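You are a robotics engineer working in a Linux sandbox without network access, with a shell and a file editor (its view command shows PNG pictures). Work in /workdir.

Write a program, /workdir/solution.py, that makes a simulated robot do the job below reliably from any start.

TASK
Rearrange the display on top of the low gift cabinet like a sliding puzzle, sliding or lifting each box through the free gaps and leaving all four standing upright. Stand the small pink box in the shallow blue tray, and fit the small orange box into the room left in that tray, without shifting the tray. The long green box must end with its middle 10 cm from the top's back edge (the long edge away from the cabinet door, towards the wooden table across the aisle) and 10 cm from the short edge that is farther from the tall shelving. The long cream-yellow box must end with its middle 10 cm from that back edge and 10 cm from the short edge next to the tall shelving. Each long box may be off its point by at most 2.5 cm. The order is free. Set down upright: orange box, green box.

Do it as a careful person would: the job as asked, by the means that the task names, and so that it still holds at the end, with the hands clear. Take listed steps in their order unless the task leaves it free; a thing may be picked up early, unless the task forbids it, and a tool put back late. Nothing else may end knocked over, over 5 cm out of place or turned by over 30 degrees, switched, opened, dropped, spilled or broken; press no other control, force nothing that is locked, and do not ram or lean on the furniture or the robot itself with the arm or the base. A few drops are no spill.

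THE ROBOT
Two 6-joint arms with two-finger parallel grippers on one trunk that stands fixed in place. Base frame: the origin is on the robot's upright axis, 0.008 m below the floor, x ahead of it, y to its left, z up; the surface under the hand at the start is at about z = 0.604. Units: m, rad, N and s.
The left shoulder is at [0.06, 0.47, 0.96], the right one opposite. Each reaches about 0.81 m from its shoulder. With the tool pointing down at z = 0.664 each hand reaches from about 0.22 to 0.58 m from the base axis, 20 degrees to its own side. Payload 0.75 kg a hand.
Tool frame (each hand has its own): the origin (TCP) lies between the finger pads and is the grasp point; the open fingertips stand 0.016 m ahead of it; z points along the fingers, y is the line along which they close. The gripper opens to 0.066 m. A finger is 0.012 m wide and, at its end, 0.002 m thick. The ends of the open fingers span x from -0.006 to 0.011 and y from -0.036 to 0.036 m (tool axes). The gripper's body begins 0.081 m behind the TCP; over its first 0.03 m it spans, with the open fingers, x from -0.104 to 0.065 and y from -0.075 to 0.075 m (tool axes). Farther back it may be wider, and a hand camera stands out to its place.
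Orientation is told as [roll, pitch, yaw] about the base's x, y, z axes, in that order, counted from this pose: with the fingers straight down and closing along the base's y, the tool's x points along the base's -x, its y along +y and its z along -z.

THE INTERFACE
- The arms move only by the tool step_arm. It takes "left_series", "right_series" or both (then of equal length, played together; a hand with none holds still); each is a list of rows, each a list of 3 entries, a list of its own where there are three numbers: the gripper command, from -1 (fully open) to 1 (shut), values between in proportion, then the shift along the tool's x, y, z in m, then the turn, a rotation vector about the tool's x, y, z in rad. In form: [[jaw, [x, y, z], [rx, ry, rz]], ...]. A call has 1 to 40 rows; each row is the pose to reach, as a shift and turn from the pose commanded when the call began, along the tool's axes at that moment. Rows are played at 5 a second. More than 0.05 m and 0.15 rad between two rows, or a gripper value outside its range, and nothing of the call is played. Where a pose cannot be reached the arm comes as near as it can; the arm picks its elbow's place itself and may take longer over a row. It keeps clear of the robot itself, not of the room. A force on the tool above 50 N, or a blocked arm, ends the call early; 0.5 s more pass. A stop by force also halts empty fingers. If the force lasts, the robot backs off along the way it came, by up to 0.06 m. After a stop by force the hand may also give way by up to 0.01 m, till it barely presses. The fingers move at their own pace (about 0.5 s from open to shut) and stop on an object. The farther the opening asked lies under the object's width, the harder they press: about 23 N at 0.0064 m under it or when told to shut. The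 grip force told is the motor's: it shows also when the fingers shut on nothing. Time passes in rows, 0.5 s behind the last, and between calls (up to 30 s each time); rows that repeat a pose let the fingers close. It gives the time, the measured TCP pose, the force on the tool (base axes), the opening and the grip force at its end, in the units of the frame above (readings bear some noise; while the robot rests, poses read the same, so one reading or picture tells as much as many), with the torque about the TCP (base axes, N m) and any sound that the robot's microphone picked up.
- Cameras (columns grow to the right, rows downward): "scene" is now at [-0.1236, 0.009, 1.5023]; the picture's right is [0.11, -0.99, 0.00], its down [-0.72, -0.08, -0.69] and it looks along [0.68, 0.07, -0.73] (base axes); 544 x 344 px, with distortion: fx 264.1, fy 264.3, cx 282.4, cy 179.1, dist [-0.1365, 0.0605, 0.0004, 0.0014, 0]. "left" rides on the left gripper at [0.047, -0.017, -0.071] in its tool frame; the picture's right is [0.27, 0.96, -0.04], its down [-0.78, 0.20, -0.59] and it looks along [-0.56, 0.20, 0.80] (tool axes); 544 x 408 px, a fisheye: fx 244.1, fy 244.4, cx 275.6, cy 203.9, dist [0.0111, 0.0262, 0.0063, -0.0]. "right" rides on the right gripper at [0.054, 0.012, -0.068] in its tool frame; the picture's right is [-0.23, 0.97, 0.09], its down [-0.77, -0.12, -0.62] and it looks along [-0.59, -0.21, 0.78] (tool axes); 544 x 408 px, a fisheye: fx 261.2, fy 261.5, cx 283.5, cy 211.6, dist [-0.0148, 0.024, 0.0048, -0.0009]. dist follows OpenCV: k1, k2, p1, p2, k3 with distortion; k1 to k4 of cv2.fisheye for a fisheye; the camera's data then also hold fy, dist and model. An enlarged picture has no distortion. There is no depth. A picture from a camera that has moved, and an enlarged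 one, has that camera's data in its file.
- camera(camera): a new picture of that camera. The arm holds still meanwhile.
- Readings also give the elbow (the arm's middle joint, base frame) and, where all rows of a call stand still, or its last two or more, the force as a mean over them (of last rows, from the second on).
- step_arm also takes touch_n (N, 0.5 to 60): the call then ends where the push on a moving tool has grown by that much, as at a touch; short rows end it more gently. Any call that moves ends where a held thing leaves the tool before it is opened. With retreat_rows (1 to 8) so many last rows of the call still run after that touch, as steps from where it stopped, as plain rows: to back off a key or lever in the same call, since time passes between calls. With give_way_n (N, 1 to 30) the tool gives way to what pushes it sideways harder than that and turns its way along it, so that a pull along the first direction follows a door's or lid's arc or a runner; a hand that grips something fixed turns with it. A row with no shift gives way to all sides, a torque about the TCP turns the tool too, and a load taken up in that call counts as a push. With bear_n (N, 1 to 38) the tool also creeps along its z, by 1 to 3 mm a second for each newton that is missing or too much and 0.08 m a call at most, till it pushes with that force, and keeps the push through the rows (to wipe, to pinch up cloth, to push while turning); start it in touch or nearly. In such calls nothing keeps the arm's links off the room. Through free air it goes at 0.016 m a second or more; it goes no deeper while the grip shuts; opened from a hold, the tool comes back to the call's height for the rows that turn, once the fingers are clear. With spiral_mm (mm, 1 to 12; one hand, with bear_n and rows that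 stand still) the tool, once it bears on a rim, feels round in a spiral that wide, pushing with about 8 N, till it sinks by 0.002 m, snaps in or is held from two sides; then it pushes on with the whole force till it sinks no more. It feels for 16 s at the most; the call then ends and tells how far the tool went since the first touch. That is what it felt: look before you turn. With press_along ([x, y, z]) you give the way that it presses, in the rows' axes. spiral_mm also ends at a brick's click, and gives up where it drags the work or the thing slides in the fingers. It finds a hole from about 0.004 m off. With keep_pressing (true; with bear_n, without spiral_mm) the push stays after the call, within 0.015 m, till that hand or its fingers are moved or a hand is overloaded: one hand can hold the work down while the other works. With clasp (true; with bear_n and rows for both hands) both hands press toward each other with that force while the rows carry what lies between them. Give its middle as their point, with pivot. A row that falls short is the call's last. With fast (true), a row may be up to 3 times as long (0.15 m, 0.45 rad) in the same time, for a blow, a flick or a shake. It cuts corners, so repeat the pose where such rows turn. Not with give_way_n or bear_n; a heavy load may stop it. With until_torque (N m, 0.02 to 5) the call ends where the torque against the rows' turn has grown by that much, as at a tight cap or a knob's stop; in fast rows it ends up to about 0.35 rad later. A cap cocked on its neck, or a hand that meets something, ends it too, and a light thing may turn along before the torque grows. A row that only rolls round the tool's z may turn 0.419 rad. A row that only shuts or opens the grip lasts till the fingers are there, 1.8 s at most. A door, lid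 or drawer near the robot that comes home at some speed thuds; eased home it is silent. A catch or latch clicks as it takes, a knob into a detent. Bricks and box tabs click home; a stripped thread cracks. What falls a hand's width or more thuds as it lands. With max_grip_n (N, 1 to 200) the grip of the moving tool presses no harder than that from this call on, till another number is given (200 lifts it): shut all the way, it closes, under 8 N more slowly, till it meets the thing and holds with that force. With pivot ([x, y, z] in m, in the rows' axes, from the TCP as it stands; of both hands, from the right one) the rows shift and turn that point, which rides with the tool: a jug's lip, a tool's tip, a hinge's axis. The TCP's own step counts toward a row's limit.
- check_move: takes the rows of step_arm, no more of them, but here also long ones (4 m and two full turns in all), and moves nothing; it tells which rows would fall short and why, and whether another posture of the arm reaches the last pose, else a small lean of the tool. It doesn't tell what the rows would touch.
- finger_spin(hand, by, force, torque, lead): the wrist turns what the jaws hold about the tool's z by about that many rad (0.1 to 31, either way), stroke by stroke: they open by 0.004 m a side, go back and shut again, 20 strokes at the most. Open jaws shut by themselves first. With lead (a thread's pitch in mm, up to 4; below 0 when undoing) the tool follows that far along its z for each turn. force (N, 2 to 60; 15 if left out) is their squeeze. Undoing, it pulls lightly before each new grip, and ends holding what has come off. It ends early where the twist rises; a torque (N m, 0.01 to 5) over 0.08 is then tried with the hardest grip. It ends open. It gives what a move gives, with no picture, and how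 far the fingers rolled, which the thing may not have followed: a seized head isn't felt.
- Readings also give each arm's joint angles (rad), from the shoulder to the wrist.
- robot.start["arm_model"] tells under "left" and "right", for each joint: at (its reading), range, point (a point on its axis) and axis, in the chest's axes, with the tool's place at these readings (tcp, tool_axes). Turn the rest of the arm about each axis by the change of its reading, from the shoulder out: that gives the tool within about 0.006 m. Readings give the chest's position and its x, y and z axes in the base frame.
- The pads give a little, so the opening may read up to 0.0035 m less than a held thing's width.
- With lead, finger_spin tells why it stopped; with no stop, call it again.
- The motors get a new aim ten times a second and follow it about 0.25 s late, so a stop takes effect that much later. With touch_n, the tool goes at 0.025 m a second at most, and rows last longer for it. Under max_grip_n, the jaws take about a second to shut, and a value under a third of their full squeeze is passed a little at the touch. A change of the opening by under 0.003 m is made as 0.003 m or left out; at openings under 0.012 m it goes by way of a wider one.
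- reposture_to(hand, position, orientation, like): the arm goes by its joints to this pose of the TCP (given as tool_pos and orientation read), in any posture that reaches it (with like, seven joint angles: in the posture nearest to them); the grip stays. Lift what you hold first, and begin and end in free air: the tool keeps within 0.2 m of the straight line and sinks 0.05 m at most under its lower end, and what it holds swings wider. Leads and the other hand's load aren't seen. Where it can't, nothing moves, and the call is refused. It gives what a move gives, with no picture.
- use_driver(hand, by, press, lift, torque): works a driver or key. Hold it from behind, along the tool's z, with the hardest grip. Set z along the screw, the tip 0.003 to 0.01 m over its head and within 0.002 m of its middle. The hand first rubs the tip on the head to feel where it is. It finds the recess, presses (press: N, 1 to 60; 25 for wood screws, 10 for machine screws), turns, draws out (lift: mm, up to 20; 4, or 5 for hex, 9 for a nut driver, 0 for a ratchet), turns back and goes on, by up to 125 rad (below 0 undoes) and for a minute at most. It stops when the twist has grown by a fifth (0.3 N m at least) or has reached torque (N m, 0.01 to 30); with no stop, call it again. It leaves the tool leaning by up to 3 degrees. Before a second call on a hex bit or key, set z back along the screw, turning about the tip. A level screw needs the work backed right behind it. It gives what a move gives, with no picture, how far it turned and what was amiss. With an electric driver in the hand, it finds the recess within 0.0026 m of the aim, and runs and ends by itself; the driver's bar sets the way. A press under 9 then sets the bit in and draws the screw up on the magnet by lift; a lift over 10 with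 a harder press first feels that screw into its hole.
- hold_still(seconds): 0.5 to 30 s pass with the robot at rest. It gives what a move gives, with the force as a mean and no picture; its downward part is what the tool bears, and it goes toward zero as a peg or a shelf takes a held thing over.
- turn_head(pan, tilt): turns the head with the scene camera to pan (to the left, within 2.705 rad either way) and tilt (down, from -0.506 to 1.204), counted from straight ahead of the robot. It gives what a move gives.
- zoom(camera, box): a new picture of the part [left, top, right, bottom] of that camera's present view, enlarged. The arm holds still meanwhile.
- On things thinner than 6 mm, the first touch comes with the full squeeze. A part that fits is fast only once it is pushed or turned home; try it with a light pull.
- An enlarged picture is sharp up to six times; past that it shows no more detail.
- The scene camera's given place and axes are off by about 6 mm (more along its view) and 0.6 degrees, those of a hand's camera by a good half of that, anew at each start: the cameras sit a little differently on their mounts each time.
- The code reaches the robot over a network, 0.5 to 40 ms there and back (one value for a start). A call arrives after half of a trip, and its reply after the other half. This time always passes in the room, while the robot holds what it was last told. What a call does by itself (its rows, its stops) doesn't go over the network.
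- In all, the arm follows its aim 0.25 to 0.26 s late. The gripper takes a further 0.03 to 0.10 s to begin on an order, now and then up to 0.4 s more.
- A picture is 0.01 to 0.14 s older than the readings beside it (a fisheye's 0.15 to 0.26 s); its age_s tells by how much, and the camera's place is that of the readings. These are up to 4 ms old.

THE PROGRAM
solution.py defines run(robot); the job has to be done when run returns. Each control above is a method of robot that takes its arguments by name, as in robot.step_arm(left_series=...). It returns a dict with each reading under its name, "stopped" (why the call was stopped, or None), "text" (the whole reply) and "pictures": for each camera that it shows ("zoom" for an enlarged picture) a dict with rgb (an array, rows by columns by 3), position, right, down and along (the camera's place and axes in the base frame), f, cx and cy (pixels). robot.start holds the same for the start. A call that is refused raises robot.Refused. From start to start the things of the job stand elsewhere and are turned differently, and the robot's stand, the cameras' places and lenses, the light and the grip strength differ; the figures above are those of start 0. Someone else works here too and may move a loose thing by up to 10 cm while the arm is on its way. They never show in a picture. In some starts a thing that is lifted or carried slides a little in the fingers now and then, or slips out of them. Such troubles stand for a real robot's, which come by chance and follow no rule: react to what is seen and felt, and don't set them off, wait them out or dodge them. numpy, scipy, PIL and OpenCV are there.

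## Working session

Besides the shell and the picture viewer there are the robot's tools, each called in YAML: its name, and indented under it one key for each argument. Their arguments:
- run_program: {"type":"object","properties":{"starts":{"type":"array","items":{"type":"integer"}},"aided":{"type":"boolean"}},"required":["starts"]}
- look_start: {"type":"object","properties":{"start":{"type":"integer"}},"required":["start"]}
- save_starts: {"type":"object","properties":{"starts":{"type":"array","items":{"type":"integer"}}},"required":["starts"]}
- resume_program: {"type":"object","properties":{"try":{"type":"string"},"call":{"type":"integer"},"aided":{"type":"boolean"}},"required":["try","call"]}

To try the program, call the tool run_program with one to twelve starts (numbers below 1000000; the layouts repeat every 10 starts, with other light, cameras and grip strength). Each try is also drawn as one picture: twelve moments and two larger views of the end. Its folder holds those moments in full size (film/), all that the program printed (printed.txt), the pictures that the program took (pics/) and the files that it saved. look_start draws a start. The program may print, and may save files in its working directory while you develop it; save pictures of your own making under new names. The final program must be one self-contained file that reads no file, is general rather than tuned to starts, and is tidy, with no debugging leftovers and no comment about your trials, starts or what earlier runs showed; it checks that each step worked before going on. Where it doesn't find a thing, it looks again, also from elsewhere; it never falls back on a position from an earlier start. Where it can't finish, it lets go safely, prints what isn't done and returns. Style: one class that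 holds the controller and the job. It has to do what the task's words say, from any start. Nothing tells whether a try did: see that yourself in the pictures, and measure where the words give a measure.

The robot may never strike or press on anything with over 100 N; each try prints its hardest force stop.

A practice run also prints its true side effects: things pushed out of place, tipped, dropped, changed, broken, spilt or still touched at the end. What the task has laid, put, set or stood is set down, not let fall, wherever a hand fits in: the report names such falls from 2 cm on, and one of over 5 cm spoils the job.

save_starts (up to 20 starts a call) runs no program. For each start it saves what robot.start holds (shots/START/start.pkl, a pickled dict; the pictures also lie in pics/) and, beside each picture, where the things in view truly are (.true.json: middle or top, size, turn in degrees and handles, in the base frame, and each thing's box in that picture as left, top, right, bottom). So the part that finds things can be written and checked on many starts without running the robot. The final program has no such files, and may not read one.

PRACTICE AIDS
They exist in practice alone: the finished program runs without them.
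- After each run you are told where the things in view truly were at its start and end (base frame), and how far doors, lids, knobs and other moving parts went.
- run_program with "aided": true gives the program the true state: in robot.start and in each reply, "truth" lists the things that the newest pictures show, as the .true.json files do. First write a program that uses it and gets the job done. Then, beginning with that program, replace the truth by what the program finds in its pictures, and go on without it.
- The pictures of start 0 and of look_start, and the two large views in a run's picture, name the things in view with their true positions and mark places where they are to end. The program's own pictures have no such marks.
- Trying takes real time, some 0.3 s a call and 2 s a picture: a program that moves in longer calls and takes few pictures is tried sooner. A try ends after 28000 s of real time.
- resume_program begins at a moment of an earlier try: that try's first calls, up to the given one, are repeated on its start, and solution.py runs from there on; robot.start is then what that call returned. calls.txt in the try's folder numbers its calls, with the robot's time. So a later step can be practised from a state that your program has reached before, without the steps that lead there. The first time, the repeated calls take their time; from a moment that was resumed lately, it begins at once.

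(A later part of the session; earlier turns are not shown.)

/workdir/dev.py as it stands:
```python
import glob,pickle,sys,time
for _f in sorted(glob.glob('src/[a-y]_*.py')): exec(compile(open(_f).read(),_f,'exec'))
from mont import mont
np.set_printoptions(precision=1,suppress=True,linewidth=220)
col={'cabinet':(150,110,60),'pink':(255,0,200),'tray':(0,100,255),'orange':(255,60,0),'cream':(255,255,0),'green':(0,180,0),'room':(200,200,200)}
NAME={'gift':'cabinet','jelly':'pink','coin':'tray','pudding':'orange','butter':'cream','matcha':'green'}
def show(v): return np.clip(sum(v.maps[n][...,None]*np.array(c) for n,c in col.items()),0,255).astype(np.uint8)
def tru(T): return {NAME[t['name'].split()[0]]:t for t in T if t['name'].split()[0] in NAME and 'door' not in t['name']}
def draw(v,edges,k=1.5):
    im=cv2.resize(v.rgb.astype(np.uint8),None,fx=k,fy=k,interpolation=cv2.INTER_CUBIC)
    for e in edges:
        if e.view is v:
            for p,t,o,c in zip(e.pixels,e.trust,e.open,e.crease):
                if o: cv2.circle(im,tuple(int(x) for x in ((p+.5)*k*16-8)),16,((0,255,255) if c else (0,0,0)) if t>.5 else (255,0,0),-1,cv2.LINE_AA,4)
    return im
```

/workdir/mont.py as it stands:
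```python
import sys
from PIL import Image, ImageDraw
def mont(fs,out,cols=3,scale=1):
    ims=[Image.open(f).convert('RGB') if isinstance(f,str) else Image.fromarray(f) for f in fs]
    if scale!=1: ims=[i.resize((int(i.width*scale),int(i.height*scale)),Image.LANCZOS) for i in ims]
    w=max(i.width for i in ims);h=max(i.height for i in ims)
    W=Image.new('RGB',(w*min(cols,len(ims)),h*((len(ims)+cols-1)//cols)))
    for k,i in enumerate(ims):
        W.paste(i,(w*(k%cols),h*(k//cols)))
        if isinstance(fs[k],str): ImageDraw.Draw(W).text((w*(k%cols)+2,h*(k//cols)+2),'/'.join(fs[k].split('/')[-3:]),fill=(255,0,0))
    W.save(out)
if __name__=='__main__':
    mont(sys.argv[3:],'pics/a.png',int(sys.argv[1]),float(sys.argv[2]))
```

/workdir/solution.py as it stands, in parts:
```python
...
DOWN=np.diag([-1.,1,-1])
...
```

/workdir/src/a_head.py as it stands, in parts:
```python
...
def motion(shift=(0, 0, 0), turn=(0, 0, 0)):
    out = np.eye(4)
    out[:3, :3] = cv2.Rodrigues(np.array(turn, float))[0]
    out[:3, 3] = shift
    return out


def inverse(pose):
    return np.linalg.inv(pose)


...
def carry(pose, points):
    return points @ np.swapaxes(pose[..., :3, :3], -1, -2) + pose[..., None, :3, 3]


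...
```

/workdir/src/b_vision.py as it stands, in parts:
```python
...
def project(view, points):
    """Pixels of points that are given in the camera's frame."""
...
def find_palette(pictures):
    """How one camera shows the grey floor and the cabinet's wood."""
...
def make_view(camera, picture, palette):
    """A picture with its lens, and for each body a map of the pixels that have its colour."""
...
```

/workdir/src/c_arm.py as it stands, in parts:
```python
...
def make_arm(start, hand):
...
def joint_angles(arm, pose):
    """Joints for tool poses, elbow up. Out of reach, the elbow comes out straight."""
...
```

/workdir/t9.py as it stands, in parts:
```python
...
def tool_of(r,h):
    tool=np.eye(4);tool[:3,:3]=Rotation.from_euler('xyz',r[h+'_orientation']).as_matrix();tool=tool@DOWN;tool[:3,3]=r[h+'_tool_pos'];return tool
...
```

View /workdir/pics/a.png

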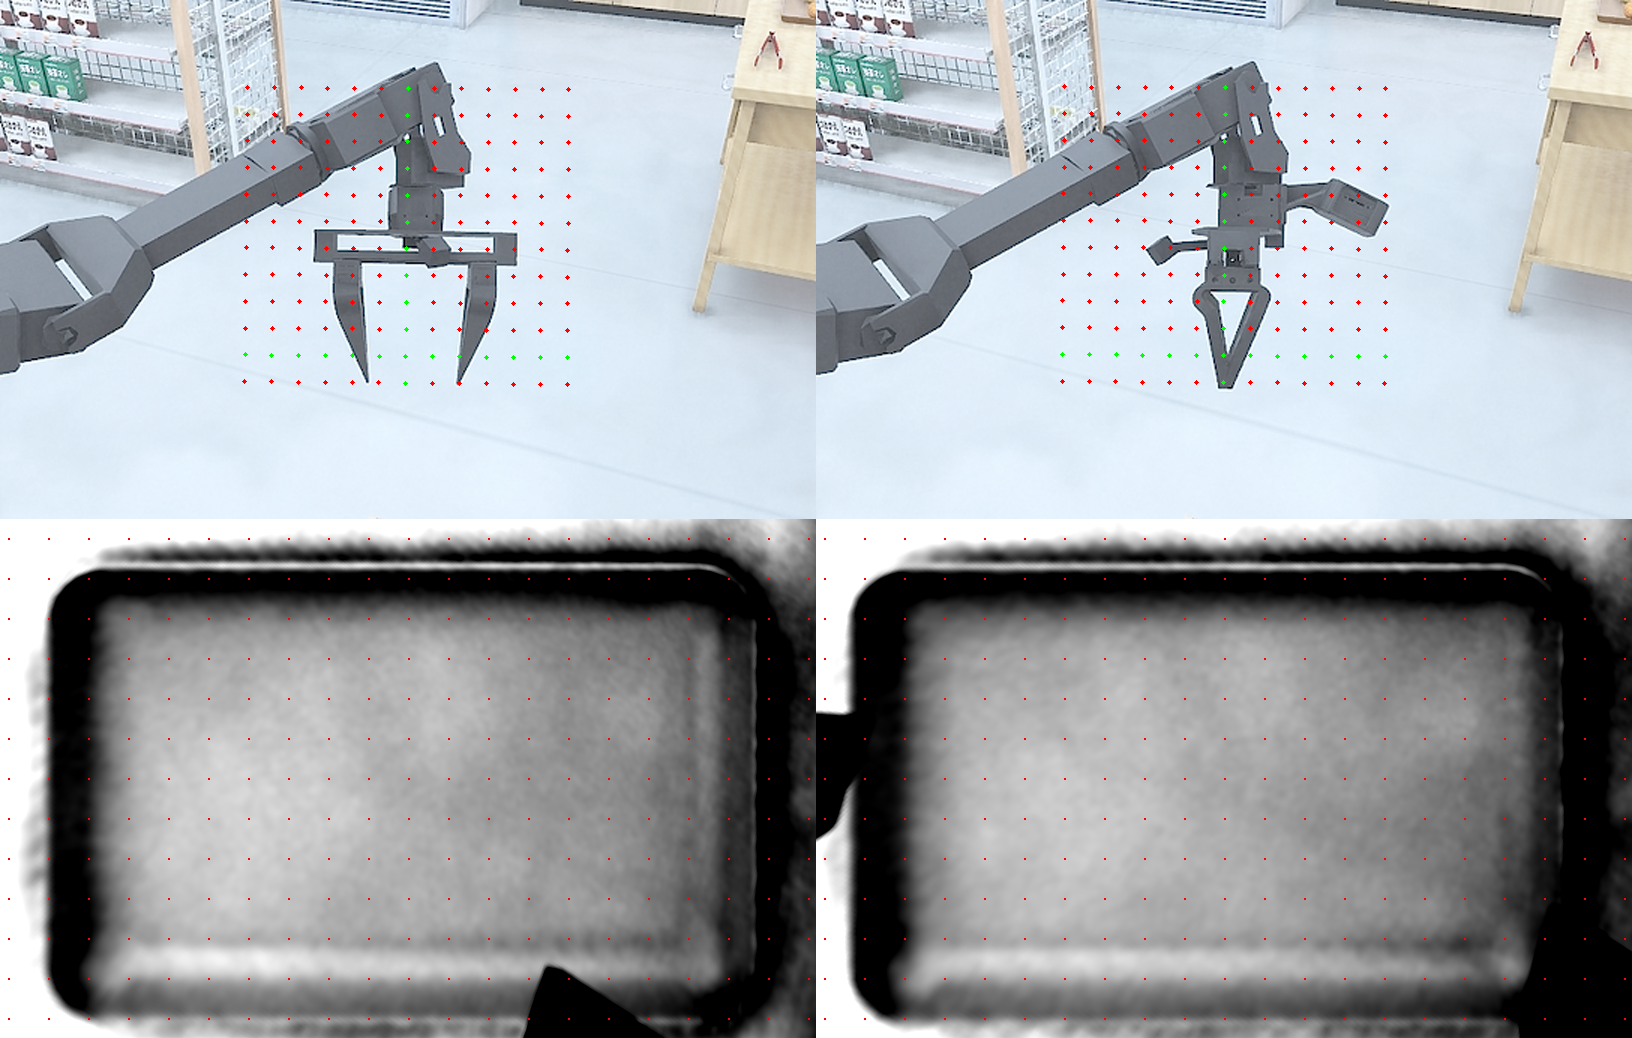

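```bash
cd /workdir; cat > t11.py <<'E'
from dev import *
from t9 import tool_of
from scipy.optimize import least_squares
TIP=np.array([0.008,0.0005,0.016])
def fingertip_shift(view,mount,gap):
    back=inverse(mount); spots=[];tips=[]
    for side in(-1,1):
        tip=np.array([TIP[0],side*(gap/2+TIP[1]),TIP[2]])
        here,ahead,body=project(view,carry(back,tip+np.array([[0,0,0],[.002,-side*.001,.001],[0,side*.008,-.03]])))
        n,lab=cv2.connectedComponents(view.robot.astype(np.uint8))
        pix=np.argwhere(lab>0)[:,::-1]
        k=pix[np.linalg.norm(pix-body,axis=1).argmin()]
        pix=pix[(lab[pix[:,1],pix[:,0]]==lab[k[1],k[0]])&(np.linalg.norm(pix-here,axis=1)<50)]
        if len(pix)<50: return None
        spot=pix[np.argsort(pix@(ahead-here))[-3:]].mean(0)
        if np.linalg.norm(spot-here)>45: return None
        spots.append(spot);tips.append(tip)
    r=least_squares(lambda d:(project(view,carry(back,np.array(tips)+d))-spots).ravel(),np.zeros(3))
    return r.x,np.abs(r.fun).max()
O=pickle.load(open('handerr.pkl','rb'))
A=[];D=[]
for st in range(10):
    L=pickle.load(open(f'runs/005_start{st}/log.pkl','rb'))
    for h in HANDS:
        arm=make_arm(L[0],h)
        P=[]
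        for r in L:
            if 'left_tool_pos' in r: last=r
            if h in r['pictures']: P.append((r['pictures'][h],last))
        pal=find_palette([p for p,r in P[:3]]); S=[]
        for p,r in P:
            if r[h+'_finger_gap']<.045: continue
            v=make_view(h,p,pal)
            if not S: mount=inverse(tool_of(r,h))@v.pose
            x=fingertip_shift(v,mount,r[h+'_finger_gap']); S.append(np.r_[x[0]*1e3,x[1]] if x else np.full(4,np.nan))
        S=np.array(S); m=np.nanmedian(S,0); A.append(m)
        os=[o for o in O[st] if o['h']==h]
        e=np.array([(o['true']@inverse(o['given'])@tool_of(o['r'],h)@motion(m[:3]/1e3)-tool_of(o['r'],h))[:3,3]*1e3 for o in os]).reshape(-1,3)
        print(st,h,'mount',mount[:3,3]*1e3,'shift',m,'bad',int(np.sum(~(np.abs(S-m)[:,:3].max(1)<1))),'/',len(S),'tcp err',*((e.mean(0),e.std(0)) if len(e) else ()))
        c0=None;q0=None; C0=tool_of(L[0],h); C1=C0.copy(); C1[:3,:3]=DOWN[:3,:3]
        for r in L[1:]:
            if r['call']!='step_arm': continue
            C=np.eye(4);C[:3,3],C[:3,:3]=r['cmd'][h]; T=tool_of(r,h); q=joint_angles(arm,T)
            if c0 is not None and np.abs(C-c0).max()>1e-6:
                D.append((q-q0,joint_angles(arm,C)-q,joint_angles(arm,C1@inverse(C0)@C)-q,q,np.full(6,np.hypot(*(T[:2,3]-.1*T[:2,2]-arm.shoulder[:2])))))
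            c0=C;q0=q
print(np.nanmean(A,0),np.nanstd(A,0))
D=np.array(D)
for j in range(6):
  for s in(1,-1):
    m=D[:,0,j]*s>.004; X=np.c_[np.ones(m.sum()),D[m,4,j]-.45]
    for k in(1,2):
        b=np.linalg.lstsq(X,D[m,k,j]*1e3,rcond=None)[0]; print(j,s,m.sum(),b,'%.1f'%(1.48*np.median(np.abs(X@b-D[m,k,j]*1e3))),end='   | ')
    print()
E
python3 t11.py
```

```text
0 left mount [ 46.3 -18.1 -71.4] shift [ 3.6 -2.7 -7.3  0.6] bad 9 / 18 tcp err [-2.4 -3.  -0.6] [2.2 1.3 1. ]
0 right mount [ 53.4  12.  -66.6] shift [ 1.3 -3.4  2.   0.8] bad 6 / 12 tcp err [ 0.6 -2.3  2.5] [0.3 0.6 0.3]
1 left mount [ 52.9 -13.3 -73.1] shift [-1.  -2.5  0.5  0.6] bad 8 / 18 tcp err [0.2 3.9 4.2] [1.  1.  0.9]
1 right mount [ 53.   12.4 -69.7] shift [-6.4 -2.9 -3.6  1. ] bad 6 / 9 tcp err [-0.5  4.6  1.2] [0.4 0.6 0.6]
2 left mount [ 54.9 -10.9 -74.5] shift [ 0.6 -6.1 -0.4  0.3] bad 11 / 18 tcp err [-0.2  0.2  1.4] [0.6 0.5 0.4]
2 right mount [ 51.6  15.6 -68.9] shift [-1.5 -0.6  1.9  1. ] bad 2 / 9 tcp err [-0.9  4.5 -0.6] [1.  0.1 0.5]
3 left mount [ 55.  -12.5 -73.3] shift [-1.9 -1.3 -3.4  0.3] bad 3 / 9 tcp err [-1.4 -1.9  1.9] [0.9 0.5 0.6]
3 right mount [ 52.   12.7 -70.7] shift [0.8 1.5 3.1 1. ] bad 5 / 15 tcp err [ 0.  -2.7  6.8] [2.8 1.5 2.1]
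4 left mount [ 50.3  -8.  -70.1] shift [-0.8 -0.5 -3.5  0.4] bad 5 / 18 tcp err [ 0.  -0.3  3. ] [0.5 2.  0.5]
4 right mount [ 55.3  11.8 -69.4] shift [ 2.6  5.6 -1.4  0.5] bad 1 / 3 tcp err
5 left mount [ 47.8 -18.  -69.5] shift [ 3.3 -7.  -3.   0.2] bad 8 / 15 tcp err [ 0.2 -3.1  1. ] [1.3 1.1 2. ]
5 right mount [ 52.8  12.  -71.9] shift [ 7.8  1.8 -5.6  1. ] bad 1 / 12 tcp err [-0.7 -1.   0.5] [0.7 0.6 1.4]
6 left mount [ 50.6  -9.7 -69.9] shift [ 2.8 -3.7  0.3  0.3] bad 0 / 1 tcp err
6 right mount [ 43.7  16.7 -67.1] shift [0.  2.2 0.2 0.4] bad 2 / 18 tcp err [0.2 0.7 2.1] [1.  0.8 0.7]
7 left mount [ 46.5 -13.5 -71.5] shift [ 1.6 -4.7 -4.4  0.4] bad 8 / 15 tcp err [0.7 3.1 2.2] [0.7 1.1 0.9]
7 right mount [ 55.1   9.3 -70.8] shift [ 4.2  0.5 -4.8  0.4] bad 1 / 6 tcp err [-0.1  1.7  1.5] [0.2 0.1 0.2]
8 left mount [ 56.6 -12.3 -74. ] shift [-0.6 -1.2  2.2  1. ] bad 3 / 12 tcp err [-1.5 -2.7 -3.2] [3.2 0.5 2.8]
8 right mount [ 47.4   8.1 -69.3] shift [ 2.6 -0.7  0.2  0.2] bad 12 / 15 tcp err [ 0.3 -3.7  4.6] [0.6 0.7 0.7]
9 left mount [ 50.2 -18.6 -72.6] shift [ 1.8 -1.1 -9.   0.3] bad 6 / 15 tcp err [-1.3 -0.8  4.3] [0.4 0.7 0.3]
9 right mount [ 53.1  11.9 -72.3] shift [-0.6 -2.5 -1.3  1.1] bad 4 / 9 tcp err [-0.5  2.2  4.8] [1.4 2.3 1.7]
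[ 1.  -1.5 -1.9  0.6] [2.8 2.9 3.2 0.3]
0 1 82 [ 0.5 20.8] 2.8   | 0 1 82 [2.1 1.3] 3.4   | 
0 -1 98 [ -0.  -42.9] 5.3   | 0 -1 98 [-3.5  2.9] 3.2   | 
1 1 131 [  9.6 -12.7] 5.7   | 1 1 131 [  4.4 -62.6] 8.2   | 
1 -1 146 [-27.4 -73.2] 5.5   | 1 -1 146 [-36.1 -80.9] 7.1   | 
2 1 159 [ 3.2 47.8] 8.3   | 2 1 159 [15.7 25.3] 7.7   | 
2 -1 131 [-6.  -0.1] 5.9   | 2 -1 131 [ 4.6 63. ] 9.7   | 
3 1 68 [-3.1 32. ] 10.3   | 3 1 68 [ 1.5 14.1] 6.8   | 
3 -1 45 [ -1.2 -19.2] 8.0   | 3 -1 45 [ -0.6 -10. ] 7.6   | 
4 1 175 [  3.1 -21.9] 4.8   | 4 1 175 [-17.9 -13.7] 10.2   | 
4 -1 142 [-4.2 -5.2] 5.7   | 4 -1 142 [-23.4   2.2] 9.6   | 
5 1 96 [  7.7 -39.7] 6.8   | 5 1 96 [2.  3.6] 3.9   | 
5 -1 120 [  1.8 -29.2] 5.7   | 5 -1 120 [-3.5 -5.8] 5.4   | 
```

save_starts:
  starts: [20,21,22,23,24,25,26,27,28,29,30,31,32,33,34,35,36,37,38,39]

```text
shots/20: start.pkl, pics/000_scene.true.json, pics/000_right.true.json, pics/000_left.true.json
shots/21: start.pkl, pics/000_scene.true.json, pics/000_right.true.json, pics/000_left.true.json
shots/22: start.pkl, pics/000_scene.true.json, pics/000_right.true.json, pics/000_left.true.json
shots/23: start.pkl, pics/000_scene.true.json, pics/000_right.true.json, pics/000_left.true.json
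shots/24: start.pkl, pics/000_scene.true.json, pics/000_right.true.json, pics/000_left.true.json
shots/25: start.pkl, pics/000_scene.true.json, pics/000_right.true.json, pics/000_left.true.json
shots/26: start.pkl, pics/000_scene.true.json, pics/000_right.true.json, pics/000_left.true.json
shots/27: start.pkl, pics/000_scene.true.json, pics/000_right.true.json, pics/000_left.true.json
shots/28: start.pkl, pics/000_scene.true.json, pics/000_right.true.json, pics/000_left.true.json
shots/29: start.pkl, pics/000_scene.true.json, pics/000_right.true.json, pics/000_left.true.json
shots/30: start.pkl, pics/000_scene.true.json, pics/000_right.true.json, pics/000_left.true.json
shots/31: start.pkl, pics/000_scene.true.json, pics/000_right.true.json, pics/000_left.true.json
shots/32: start.pkl, pics/000_scene.true.json, pics/000_right.true.json, pics/000_left.true.json
shots/33: start.pkl, pics/000_scene.true.json, pics/000_right.true.json, pics/000_left.true.json
shots/34: start.pkl, pics/000_scene.true.json, pics/000_right.true.json, pics/000_left.true.json
shots/35: start.pkl, pics/000_scene.true.json, pics/000_right.true.json, pics/000_left.true.json
shots/36: start.pkl, pics/000_scene.true.json, pics/000_right.true.json, pics/000_left.true.json
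shots/37: start.pkl, pics/000_scene.true.json, pics/000_right.true.json, pics/000_left.true.json
shots/38: start.pkl, pics/000_scene.true.json, pics/000_right.true.json, pics/000_left.true.json
shots/39: start.pkl, pics/000_scene.true.json, pics/000_right.true.json, pics/000_left.true.json
```

save_starts:
  starts: [40,41,42,43,44,45,46,47,48,49,50,51,52,53,54,55,56,57,58,59]

```text
shots/40: start.pkl, pics/000_scene.true.json, pics/000_right.true.json, pics/000_left.true.json
shots/41: start.pkl, pics/000_scene.true.json, pics/000_right.true.json, pics/000_left.true.json
shots/42: start.pkl, pics/000_scene.true.json, pics/000_right.true.json, pics/000_left.true.json
shots/43: start.pkl, pics/000_scene.true.json, pics/000_right.true.json, pics/000_left.true.json
shots/44: start.pkl, pics/000_scene.true.json, pics/000_right.true.json, pics/000_left.true.json
shots/45: start.pkl, pics/000_scene.true.json, pics/000_right.true.json, pics/000_left.true.json
shots/46: start.pkl, pics/000_scene.true.json, pics/000_right.true.json, pics/000_left.true.json
shots/47: start.pkl, pics/000_scene.true.json, pics/000_right.true.json, pics/000_left.true.json
shots/48: start.pkl, pics/000_scene.true.json, pics/000_right.true.json, pics/000_left.true.json
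shots/49: start.pkl, pics/000_scene.true.json, pics/000_right.true.json, pics/000_left.true.json
shots/50: start.pkl, pics/000_scene.true.json, pics/000_right.true.json, pics/000_left.true.json
shots/51: start.pkl, pics/000_scene.true.json, pics/000_right.true.json, pics/000_left.true.json
shots/52: start.pkl, pics/000_scene.true.json, pics/000_right.true.json, pics/000_left.true.json
shots/53: start.pkl, pics/000_scene.true.json, pics/000_right.true.json, pics/000_left.true.json
shots/54: start.pkl, pics/000_scene.true.json, pics/000_right.true.json, pics/000_left.true.json
shots/55: start.pkl, pics/000_scene.true.json, pics/000_right.true.json, pics/000_left.true.json
shots/56: start.pkl, pics/000_scene.true.json, pics/000_right.true.json, pics/000_left.true.json
shots/57: start.pkl, pics/000_scene.true.json, pics/000_right.true.json, pics/000_left.true.json
shots/58: start.pkl, pics/000_scene.true.json, pics/000_right.true.json, pics/000_left.true.json
shots/59: start.pkl, pics/000_scene.true.json, pics/000_right.true.json, pics/000_left.true.json
```

```bash
cd /workdir; cat > t12.py <<'E'
exec(open('t11.py').read().split("O=pickle")[0])
R={h:[] for h in HANDS};PAL=[]
for st in range(60):
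    S=pickle.load(open(f'shots/{st}/start.pkl','rb'))
    for c in ('scene',)+HANDS:
        pal=find_palette([S['pictures'][c]]); PAL.append([st,*pal.grey*100,*pal.wood*100,pal.level])
        if c!='scene':
            v=make_view(c,S['pictures'][c],pal); x=fingertip_shift(v,inverse(tool_of(S,c))@v.pose,S[c+'_finger_gap'])
            R[c].append(np.r_[x[0]*1e3,x[1]] if x else np.full(4,np.nan))
for h in HANDS:
    A=np.array(R[h]);ok=A[:,3]<2; print(h,ok.sum(),A[ok].mean(0),A[ok].std(0),np.abs(A[ok]).max(0))
PAL=np.array(PAL);print(np.percentile(PAL,[0,2,10,50,90,98,100],axis=0))
L=pickle.load(open('runs/005_start8/log.pkl','rb'));h='right';P=[]
for r in L:
    if 'left_tool_pos' in r: last=r
    if h in r['pictures']: P.append((r['pictures'][h],last))
pal=find_palette([p for p,r in P[:3]])
for p,r in P[:-1]:
    v=make_view(h,p,pal);x=fingertip_shift(v,inverse(tool_of(r,h))@v.pose,r[h+'_finger_gap']);print(r[h+'_finger_gap'],x and (x[0]*1e3,round(x[1],1)),end='; ')
E
python3 t12.py | sed 's/array//g;s/np.float64//g'
```

```text
left 59 [ 0.6 -2.  -1.9  0.4] [2.8 2.2 4.  0.3] [ 6.1  7.2 11.3  1.2]
right 56 [-0.2  0.7 -0.7  0.6] [3.4 2.5 3.5 0.4] [7.8 5.6 9.5 1.8]
[[  0.  -15.3 -11.7   8.3  11.  109.3]
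 [  1.  -11.3 -10.3  10.9  13.7 117.8]
 [  5.9  -8.7  -6.3  12.   14.7 138.7]
 [ 29.5  -2.   -1.   14.9  18.7 164.1]
 [ 53.1   4.7   7.   17.8  22.8 195.2]
 [ 58.   10.    8.9  20.   27.9 205.6]
 [ 59.   12.7  12.3  20.8  28.6 221.3]]
0.066 (([ 2.1, -0.6,  0.4]), (1.0)); 0.066 None; 0.066 None; 0.066 None; 0.066 (([ 1.8, -0.5,  1.6]), (0.1)); 0.066 (([ 2.4, -1. , -0. ]), (0.1)); 0.066 (([ 2.8, -0.6, -0.9]), (0.2)); 0.066 None; 0.066 None; 0.066 None; 0.066 None; 0.066 None; 0.066 None; 0.066 (([2.5, 0.3, 1.8]), (0.1)); 0.0499 (([ 2.9, -0.5, -0. ]), (0.3)); 0.0329 (([ 2.4, -0.8,  2.6]), (0.1)); 
```

```bash
cd /workdir && ls && cat src/a_head.py && cat src/b_vision.py && cat src/c_arm.py
```

```text
dev.py
dev0.py
handerr.pkl
lay.py
mont.py
pics
runs
shots
solution.py
src
start0
t1.py
t10.py
t11.py
t12.py
t2.py
t3.py
t4.py
t5.py
t6.py
t7.py
t8.py
t9.py
"""Rearranges the four boxes on the gift cabinet.

A wire model of the cabinet, the tray and the boxes is fitted to the pictures of the head and hand
cameras. The same fit tells where a hand truly is, so each grasp and each setting down is steered by
sight. The boxes travel low, through the free gaps.
"""
import itertools
from types import SimpleNamespace

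import cv2
import numpy as np
from scipy import ndimage, sparse
from scipy.sparse.csgraph import dijkstra
from scipy.spatial.transform import Rotation

HANDS = ("left", "right")
SMALL, LONG = ("pink", "orange"), ("green", "cream")
BOXES = SMALL + LONG
THINGS = ("tray",) + BOXES
BODIES = ("cabinet",) + THINGS

# Nominal length, width and height. The room's scale and each thing's own are measured.
SIZES = {"cabinet": (0.6, 0.34, 0.61), "tray": (0.17, 0.11, 0.014),
         "pink": (0.085, 0.045, 0.11), "orange": (0.085, 0.045, 0.11),
         "green": (0.17, 0.05, 0.12), "cream": (0.17, 0.05, 0.12)}
# Hue range in degrees and least saturation, in the plane of log(R/G) and log(G/B).
COLOURS = {"tray": (198, 245, 0.3), "pink": (305, 356, 0.2), "orange": (15, 52, 0.24),
           "green": (96, 150, 0.2), "cream": (62, 94, 0.15)}
DOWN = np.diag([-1.0, 1.0, -1.0, 1.0])


# ---------------------------------------------------------------- geometry

def frame(x=0.0, y=0.0, z=0.0, yaw=0.0):
    """Upright frames; the arguments may be arrays."""
    x, y, z, yaw = np.broadcast_arrays(x, y, z, yaw)
    out = np.zeros(x.shape + (4, 4))
    out[..., 0, 0] = out[..., 1, 1] = np.cos(yaw)
    out[..., 1, 0], out[..., 0, 1] = np.sin(yaw), -np.sin(yaw)
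    out[..., 0, 3], out[..., 1, 3], out[..., 2, 3] = x, y, z
    out[..., 2, 2] = out[..., 3, 3] = 1
    return out


def motion(shift=(0, 0, 0), turn=(0, 0, 0)):
    out = np.eye(4)
    out[:3, :3] = cv2.Rodrigues(np.array(turn, float))[0]
    out[:3, 3] = shift
    return out


def inverse(pose):
    return np.linalg.inv(pose)


def rotvec(matrix):
    return Rotation.from_matrix(matrix[..., :3, :3]).as_rotvec()


def carry(pose, points):
    return points @ np.swapaxes(pose[..., :3, :3], -1, -2) + pose[..., None, :3, 3]


def wrap(angle, period=2 * np.pi):
    return (angle + period / 2) % period - period / 2


def ramp(value, low, high):
    return np.clip((value - low) / (high - low), 0, 1)


# ---------------------------------------------------------------- pictures

def project(view, points):
    """Pixels of points that are given in the camera's frame."""
    if view.fisheye is None:
        flat = points[..., :2] / np.maximum(points[..., 2:], 1e-3)
    else:
        radius = np.linalg.norm(points[..., :2], axis=-1, keepdims=True) + 1e-9
        angle = np.arctan2(radius, points[..., 2:])
        flat = points[..., :2] / radius * angle * np.polyval(view.fisheye, np.minimum(angle, 1.5) ** 2)
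    return flat * view.focus + view.centre


def rays(view, pixels):
    flat = (np.asarray(pixels, float) - view.centre) / view.focus
    if view.fisheye is None:
        return np.concatenate([flat, np.ones_like(flat[..., :1])], -1)
    radius = np.linalg.norm(flat, axis=-1, keepdims=True) + 1e-9
    table = np.linspace(0, 1.5, 100)
    angle = np.interp(radius, table * np.polyval(view.fisheye, table ** 2), table)
    return np.concatenate([flat / radius * np.sin(angle), np.cos(angle)], -1)


def disc(radius):
    return cv2.getStructuringElement(cv2.MORPH_ELLIPSE, (2 * radius + 1,) * 2)


def commonest(chroma, guess, spread):
    """The densest colour near a guess, or the guess if there is none."""
    near = chroma[np.linalg.norm(chroma - guess, axis=1) < spread]
    if len(near) < 300:
        return np.array(guess, np.float32)
    bins = [np.linspace(g - spread, g + spread, 31) for g in guess]
    density = ndimage.gaussian_filter(np.histogram2d(*near.T, bins)[0], 1.5)
    peak = np.unravel_index(density.argmax(), density.shape)
    return np.array([b[i] + spread / 30 for b, i in zip(bins, peak)], np.float32)


def plain_colours(rgb):
    """Chroma of every pixel, and that of the bright and even ones alone."""
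    logs, light = np.log(rgb + 8), rgb.mean(2)
    chroma = -np.diff(logs, axis=2)
    rough = cv2.morphologyEx(logs[..., 1], cv2.MORPH_GRADIENT, disc(2))
    return chroma, (rough < 0.1) & (light > 0.55 * np.percentile(light, 90))


def find_palette(pictures):
    """How one camera shows the grey floor and the cabinet's wood."""
    colours, lights = [], []
    for picture in pictures:
        rgb = cv2.GaussianBlur(np.asarray(picture["rgb"], np.float32), (0, 0), 1.0)
        chroma, plain = plain_colours(rgb)
        colours.append(chroma[plain])
        lights.append(rgb.mean(2)[plain])
    grey = commonest(colours[0], (0.0, -0.03), 0.2)
    colours, lights = np.vstack(colours), np.concatenate(lights)
    cooler = commonest(colours, grey - (0.16, 0.18), 0.11)
    if np.mean(np.linalg.norm(colours - cooler, axis=1) < 0.03) > 0.08:
        grey = cooler
    wood = commonest(colours, grey + (0.16, 0.18), 0.11)
    wooden = np.linalg.norm(colours - wood, axis=1) < 0.04
    level = np.percentile(lights[wooden] if wooden.sum() > 300 else lights, 75)
    return SimpleNamespace(grey=grey, wood=wood - grey, level=level)


def make_view(camera, picture, palette):
    """A picture with its lens, and for each body a map of the pixels that have its colour."""
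    view = SimpleNamespace(camera=camera, pose=np.eye(4), fisheye=None,
                           focus=np.array([picture["f"], picture.get("fy", picture["f"])]),
                           centre=np.array([picture["cx"], picture["cy"]]))
    view.pose[:3] = np.column_stack([picture[k] for k in ("right", "down", "along", "position")])
    if picture.get("model") == "fisheye":
        view.fisheye = np.r_[np.array(picture["dist"])[::-1], 1.0]
    view.rgb = cv2.GaussianBlur(np.asarray(picture["rgb"], np.float32), (0, 0), 0.8)
    chroma, view.plain = plain_colours(view.rgb)
    chroma, wood, light = chroma - palette.grey, palette.wood, view.rgb.mean(2) / palette.level
    strength = np.linalg.norm(chroma, axis=2)
    # Shade deepens the wood's colour, and bright light pales the orange box's.
    warmth = chroma @ wood / (wood @ wood)
    excess = warmth - np.interp(light, (0.5, 0.8, 1.0), (2.0, 1.7, 1.45))
    redness = chroma @ np.array([wood[1], -wood[0]]) / np.linalg.norm(wood)
    leeway = np.interp(light, (0.6, 1.0), (0.1, 0.05))
    wooden = (ramp(redness - leeway, 0.015, -0.015) * ramp(redness, -0.065, -0.035)
              * ramp(warmth, 0.35, 0.65) * ramp(excess, 0.15, -0.15))
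    dark = ((light < 0.47) & (strength < 0.16) & (wooden < 0.5)) | (light < 0.2)
    view.robot = cv2.morphologyEx(dark.astype(np.uint8), cv2.MORPH_OPEN, disc(2)).astype(np.float32)
    tint = chroma - 0.15 * wood
    hue = np.degrees(np.arctan2(tint[..., 1], tint[..., 0])) % 360
    maps = {name: ramp(hue, low - 3, low + 3) * ramp(hue, high + 3, high - 3) * (1 - wooden)
            * ramp(strength, 0.75 * least, 1.25 * least) for name, (low, high, least) in COLOURS.items()}
    maps["cabinet"] = wooden
    maps["room"] = np.clip(1 - sum(maps.values()), 0, 1)
    view.maps = {name: (m * (1 - view.robot)).astype(np.float32) for name, m in maps.items()}
    return view


# ---------------------------------------------------------------- fitting the wire model
# A solid is the 4 x 4 matrix that takes the unit cube about the origin to a body.

def cube_edges(count=48):
    """Points along the unit cube's edges, with the edge's direction and its two faces' normals."""
    rows, axes = [], np.eye(3)
    for axis, a, b in itertools.product(range(3), (-1, 1), (-1, 1)):
        first, second = a * axes[(axis + 1) % 3], b * axes[(axis + 2) % 3]
        rows += [((first + second) / 2 + t * axes[axis], axes[axis], first, second)
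                 for t in np.linspace(-0.46, 0.46, count)]
    return np.array(rows).transpose(1, 0, 2)


EDGES = cube_edges()


def cast(solids, eye, directions):
    """For each solid, how many lengths of each direction lie between the eye and it."""
    depths = []
    for name, solid in solids.items():
        back = inverse(solid)
        start, step = carry(back, eye[None]), directions @ back[:3, :3].T + 1e-12
        near = (-0.5 * np.sign(step) - start) / step
        enter, leave = near.max(-1), (near + 1 / np.abs(step)).min(-1)
        hit = (enter < leave) & (enter > 0)
        if name == "tray":
            opening = (np.abs(start + step * enter[..., None])[..., :2] < 0.47).all(-1)
            enter = np.where(opening, leave - 1e-4, enter)
        depths.append(np.where(hit, enter, np.inf))
    return np.array(depths)


def first_hit(solids, eye, directions):
    depths = cast(solids, eye, directions)
    return np.where(np.isinf(depths.min(0)), "room", np.array(list(solids))[depths.argmin(0)])


def outline(view, camera, solids, name):
    """Sample points on the edges of one body that the view should show."""
    points, along, first, second = EDGES
    local = inverse(camera) @ solids[name]
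    eye = inverse(local)[:3, 3]
    faces = (first @ eye > 0.5).astype(int) + (second @ eye > 0.5)
    inner = 0.99 * points
    if name == "tray":
        # Its walls flare, so its outline is the rim, less the round corners.
        faces = 1 * ((points[:, 2] > 0.49) & (np.abs(np.sum(points * along, 1)) < 0.38))
        inner = points * (0.99, 0.99, 1)
    spots = carry(local, points)
    pixels = project(view, spots)
    tangent = project(view, carry(local, points + 1e-3 * along)) - pixels
    speed = np.linalg.norm(tangent, axis=1) + 1e-9
    normal = tangent[:, ::-1] * (1, -1) / speed[:, None]
    normal *= np.sign(np.sum(normal * (pixels - project(view, carry(local, inner))), 1))[:, None]
    spaced = np.diff(np.cumsum(np.minimum(4 * speed, 1)) // 1, prepend=0) > 0
    keep = (faces > 0) & spaced & (spots[:, 2] > 0.3 * np.linalg.norm(spots, axis=1))
    keep &= ((pixels > 3) & (pixels < np.array(view.rgb.shape[1::-1]) - 4)).all(1)
    if name == "cabinet":
        keep &= points[:, 2] > 0.49
    index = np.flatnonzero(keep)
    others = {k: s for k, s in solids.items() if k != name}
    if others:
        depth = cast(others, camera[:3, 3], spots[index] @ camera[:3, :3].T)
        if name != "cabinet" and "cabinet" in others:
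            depth[list(others).index("cabinet")] = np.inf
        index = index[(1 - depth.min(0)) * np.linalg.norm(spots[index], axis=1) < 0.002]
    beyond = rays(view, pixels[index] + 3 * normal[index]) @ camera[:3, :3].T
    return SimpleNamespace(view=view, name=name, points=points[index], pixels=pixels[index],
                           normal=normal[index], crease=faces[index] == 2,
                           behind=first_hit(solids, camera[:3, 3], beyond))


def profile(edge, blur):
    """How much the picture looks like the body's edge at each offset along the samples' normals."""
    view, step = edge.view, max(0.5, blur / 3)
    window = int(round(max(blur, 4) / step))
    reach = 10 + window
    grid = edge.pixels[:, None] + edge.normal[:, None] * step * np.arange(0.5 - reach, reach)[:, None]

    def sample(image):
        return cv2.remap(image, grid.astype(np.float32), None, cv2.INTER_LINEAR)

    def sides(values):
        sums = np.pad(np.cumsum(values, 1), ((0, 0), (1, 0))) / window
        middle = sums[:, window:-window]
        return middle - sums[:, :-2 * window], sums[:, 2 * window:] - middle

    inside, spill = sides(sample(view.maps[edge.name]))
    outside = np.zeros_like(inside)
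    for name in set(edge.behind) & set(view.maps):
        chosen = edge.behind == name
        outside[chosen] = sides(sample(view.maps[name]))[1][chosen]
    hidden = sum(sides(sample(view.robot)))
    score = np.clip(inside - spill, 0, 1) * (0.15 + 0.85 * outside) * ramp(hidden, 0.4, 0.1)
    if blur < 3:
        change = np.linalg.norm(np.diff(sample(view.rgb), axis=1), axis=2)[:, window - 1:1 - window] / step
        peak = (change / (ndimage.maximum_filter1d(change, 5, axis=1) + 1e-6)) ** 4
        crease = 0.5 * inside * spill * ramp(change, 3, 15)
        score = np.where(edge.crease[:, None], crease, 1.5 * score * change / (change + 8)) * peak
    else:
        score = np.where(edge.crease[:, None], 0, score ** 2)
    edge.offsets, edge.score, edge.open = step * np.arange(-10, 11), score, hidden[:, 10] < 0.1


def match(edge, moved, blur):
    """For each sample, the offset of the nearest likely edge and the trust in it."""
    weight = edge.score * np.exp(-0.5 * ((edge.offsets - moved[:, None]) / blur) ** 2)
    total = weight.sum(1) + 1e-9
    return weight @ edge.offsets / total, total / (total + 0.3)


def fit(state, priors, views, build, blurs, names=BODIES):
    """Moves the state's entries that have a (mean, spread) prior till the model's edges meet the views'.

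    build(state) gives the solids and each view's camera. Returns the new state, the spreads that are left
    and the sampled edges.
    """
    state = {key: np.array(value, float) for key, value in state.items()}
    slots = [(key, i) for key, (_, spread) in priors.items() for i in np.flatnonzero(spread)]
    mean, spread = np.array([(priors[key][0][i], priors[key][1][i]) for key, i in slots]).T

    def offsets(edges):
        solids, cameras = build(state)
        backs = inverse(np.array(cameras))
        return np.concatenate([np.sum((project(e.view, carry(backs[e.index] @ solids[e.name], e.points))
                                       - e.pixels) * e.normal, 1) for e in edges])

    edges, hessian = [], np.eye(len(slots))
    for blur in blurs:
        solids, cameras = build(state)
        edges = []
        for (index, view), name in itertools.product(enumerate(views), names):
            edge = outline(view, cameras[index], solids, name)
            if len(edge.points):
                edge.index = index
                profile(edge, blur)
                edges.append(edge)
        if not edges:
            break
        columns = []
        for (key, i), size in zip(slots, spread):
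            state[key][i] += 1e-3 * size
            columns.append(1e3 * offsets(edges))
            state[key][i] -= 1e-3 * size
        slope = np.column_stack(columns)
        drift = (np.array([state[key][i] for key, i in slots]) - mean) / spread
        change, cuts = np.zeros(len(slots)), np.cumsum([len(e.points) for e in edges])[:-1]
        for _ in range(8):
            for edge, moved in zip(edges, np.split(slope @ change, cuts)):
                edge.found, edge.trust = match(edge, moved, blur)
            weighted = slope.T * np.concatenate([e.trust for e in edges]) / (4 + blur ** 2)
            hessian = weighted @ slope + np.eye(len(slots))
            change = np.linalg.solve(hessian, weighted @ np.concatenate([e.found for e in edges]) - drift)
        for (key, i), value in zip(slots, change * spread):
            state[key][i] += value
    doubt = {key: np.zeros(len(state[key])) for key in priors}
    for (key, i), value in zip(slots, np.sqrt(np.diag(inverse(hessian))) * spread):
        doubt[key][i] = value
    return SimpleNamespace(state=state, doubt=doubt, edges=edges)


def support(edges, name=None, camera=None):
    """How many outline samples are in plain sight, and the share of them that lies on an edge."""
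    trust = [e.trust[e.open & ~e.crease] for e in edges
             if name in (None, e.name) and camera in (None, e.view.camera)]
    trust = np.concatenate(trust + [np.zeros(0)])
    return len(trust), float(np.sum(trust > 0.5) / max(len(trust), 1))


# ---------------------------------------------------------------- the arms
# Joints here: the arm's bearing, the upper arm's lean, the elbow's bend, then roll, bend and roll of the wrist.

def make_arm(start, hand):
    model = start["arm_model"][hand]
    point, at, span = (np.array(model[key], float) for key in ("point", "at", "range"))
    upper = point[3] - point[1]
    crook = np.arctan2(upper @ np.cross(model["axis"][1], (0, 0, 1)), upper[2]) - at[1]
    return SimpleNamespace(hand=hand, shoulder=point[1] + start["chest position"],
                           upper=np.linalg.norm(upper), fore=np.linalg.norm(point[5] - point[3]),
                           tool=np.linalg.norm(model["tcp"] - point[5]),
                           limits=span[[0, 1, 3, 4, 5, 6]].T + (0, crook, -crook, 0, 0, 0))


def pitch(angle):
    """Frames turned about y."""
    order = [1, 2, 0, 3]
    return frame(yaw=angle)[..., order, :][..., order]


def tool_pose(arm, joints):
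    a, b, c, d, e, f = np.moveaxis(joints, -1, 0)
    return (frame(*arm.shoulder, a) @ pitch(b) @ frame(z=arm.upper) @ pitch(c) @ frame(z=arm.fore, yaw=d)
            @ pitch(e) @ frame(z=arm.tool, yaw=f))


def joint_angles(arm, pose):
    """Joints for tool poses, elbow up. Out of reach, the elbow comes out straight."""
    wrist = pose[..., :3, 3] - arm.tool * pose[..., :3, 2] - arm.shoulder
    bearing = np.arctan2(wrist[..., 1], wrist[..., 0])
    cosine = (np.sum(wrist ** 2, -1) - arm.upper ** 2 - arm.fore ** 2) / (2 * arm.upper * arm.fore)
    bend = np.arccos(np.clip(cosine, -1, 1))
    lean = (np.arctan2(np.hypot(wrist[..., 0], wrist[..., 1]), wrist[..., 2])
            - np.arctan2(arm.fore * np.sin(bend), arm.upper + arm.fore * np.cos(bend)))
    rest = pitch(-lean - bend) @ frame(yaw=-bearing) @ pose
    return np.stack([bearing, lean, bend, np.arctan2(rest[..., 1, 2], rest[..., 0, 2]),
                     np.arccos(np.clip(rest[..., 2, 2], -1, 1)),
                     np.arctan2(rest[..., 2, 1], -rest[..., 2, 0])], -1)
```

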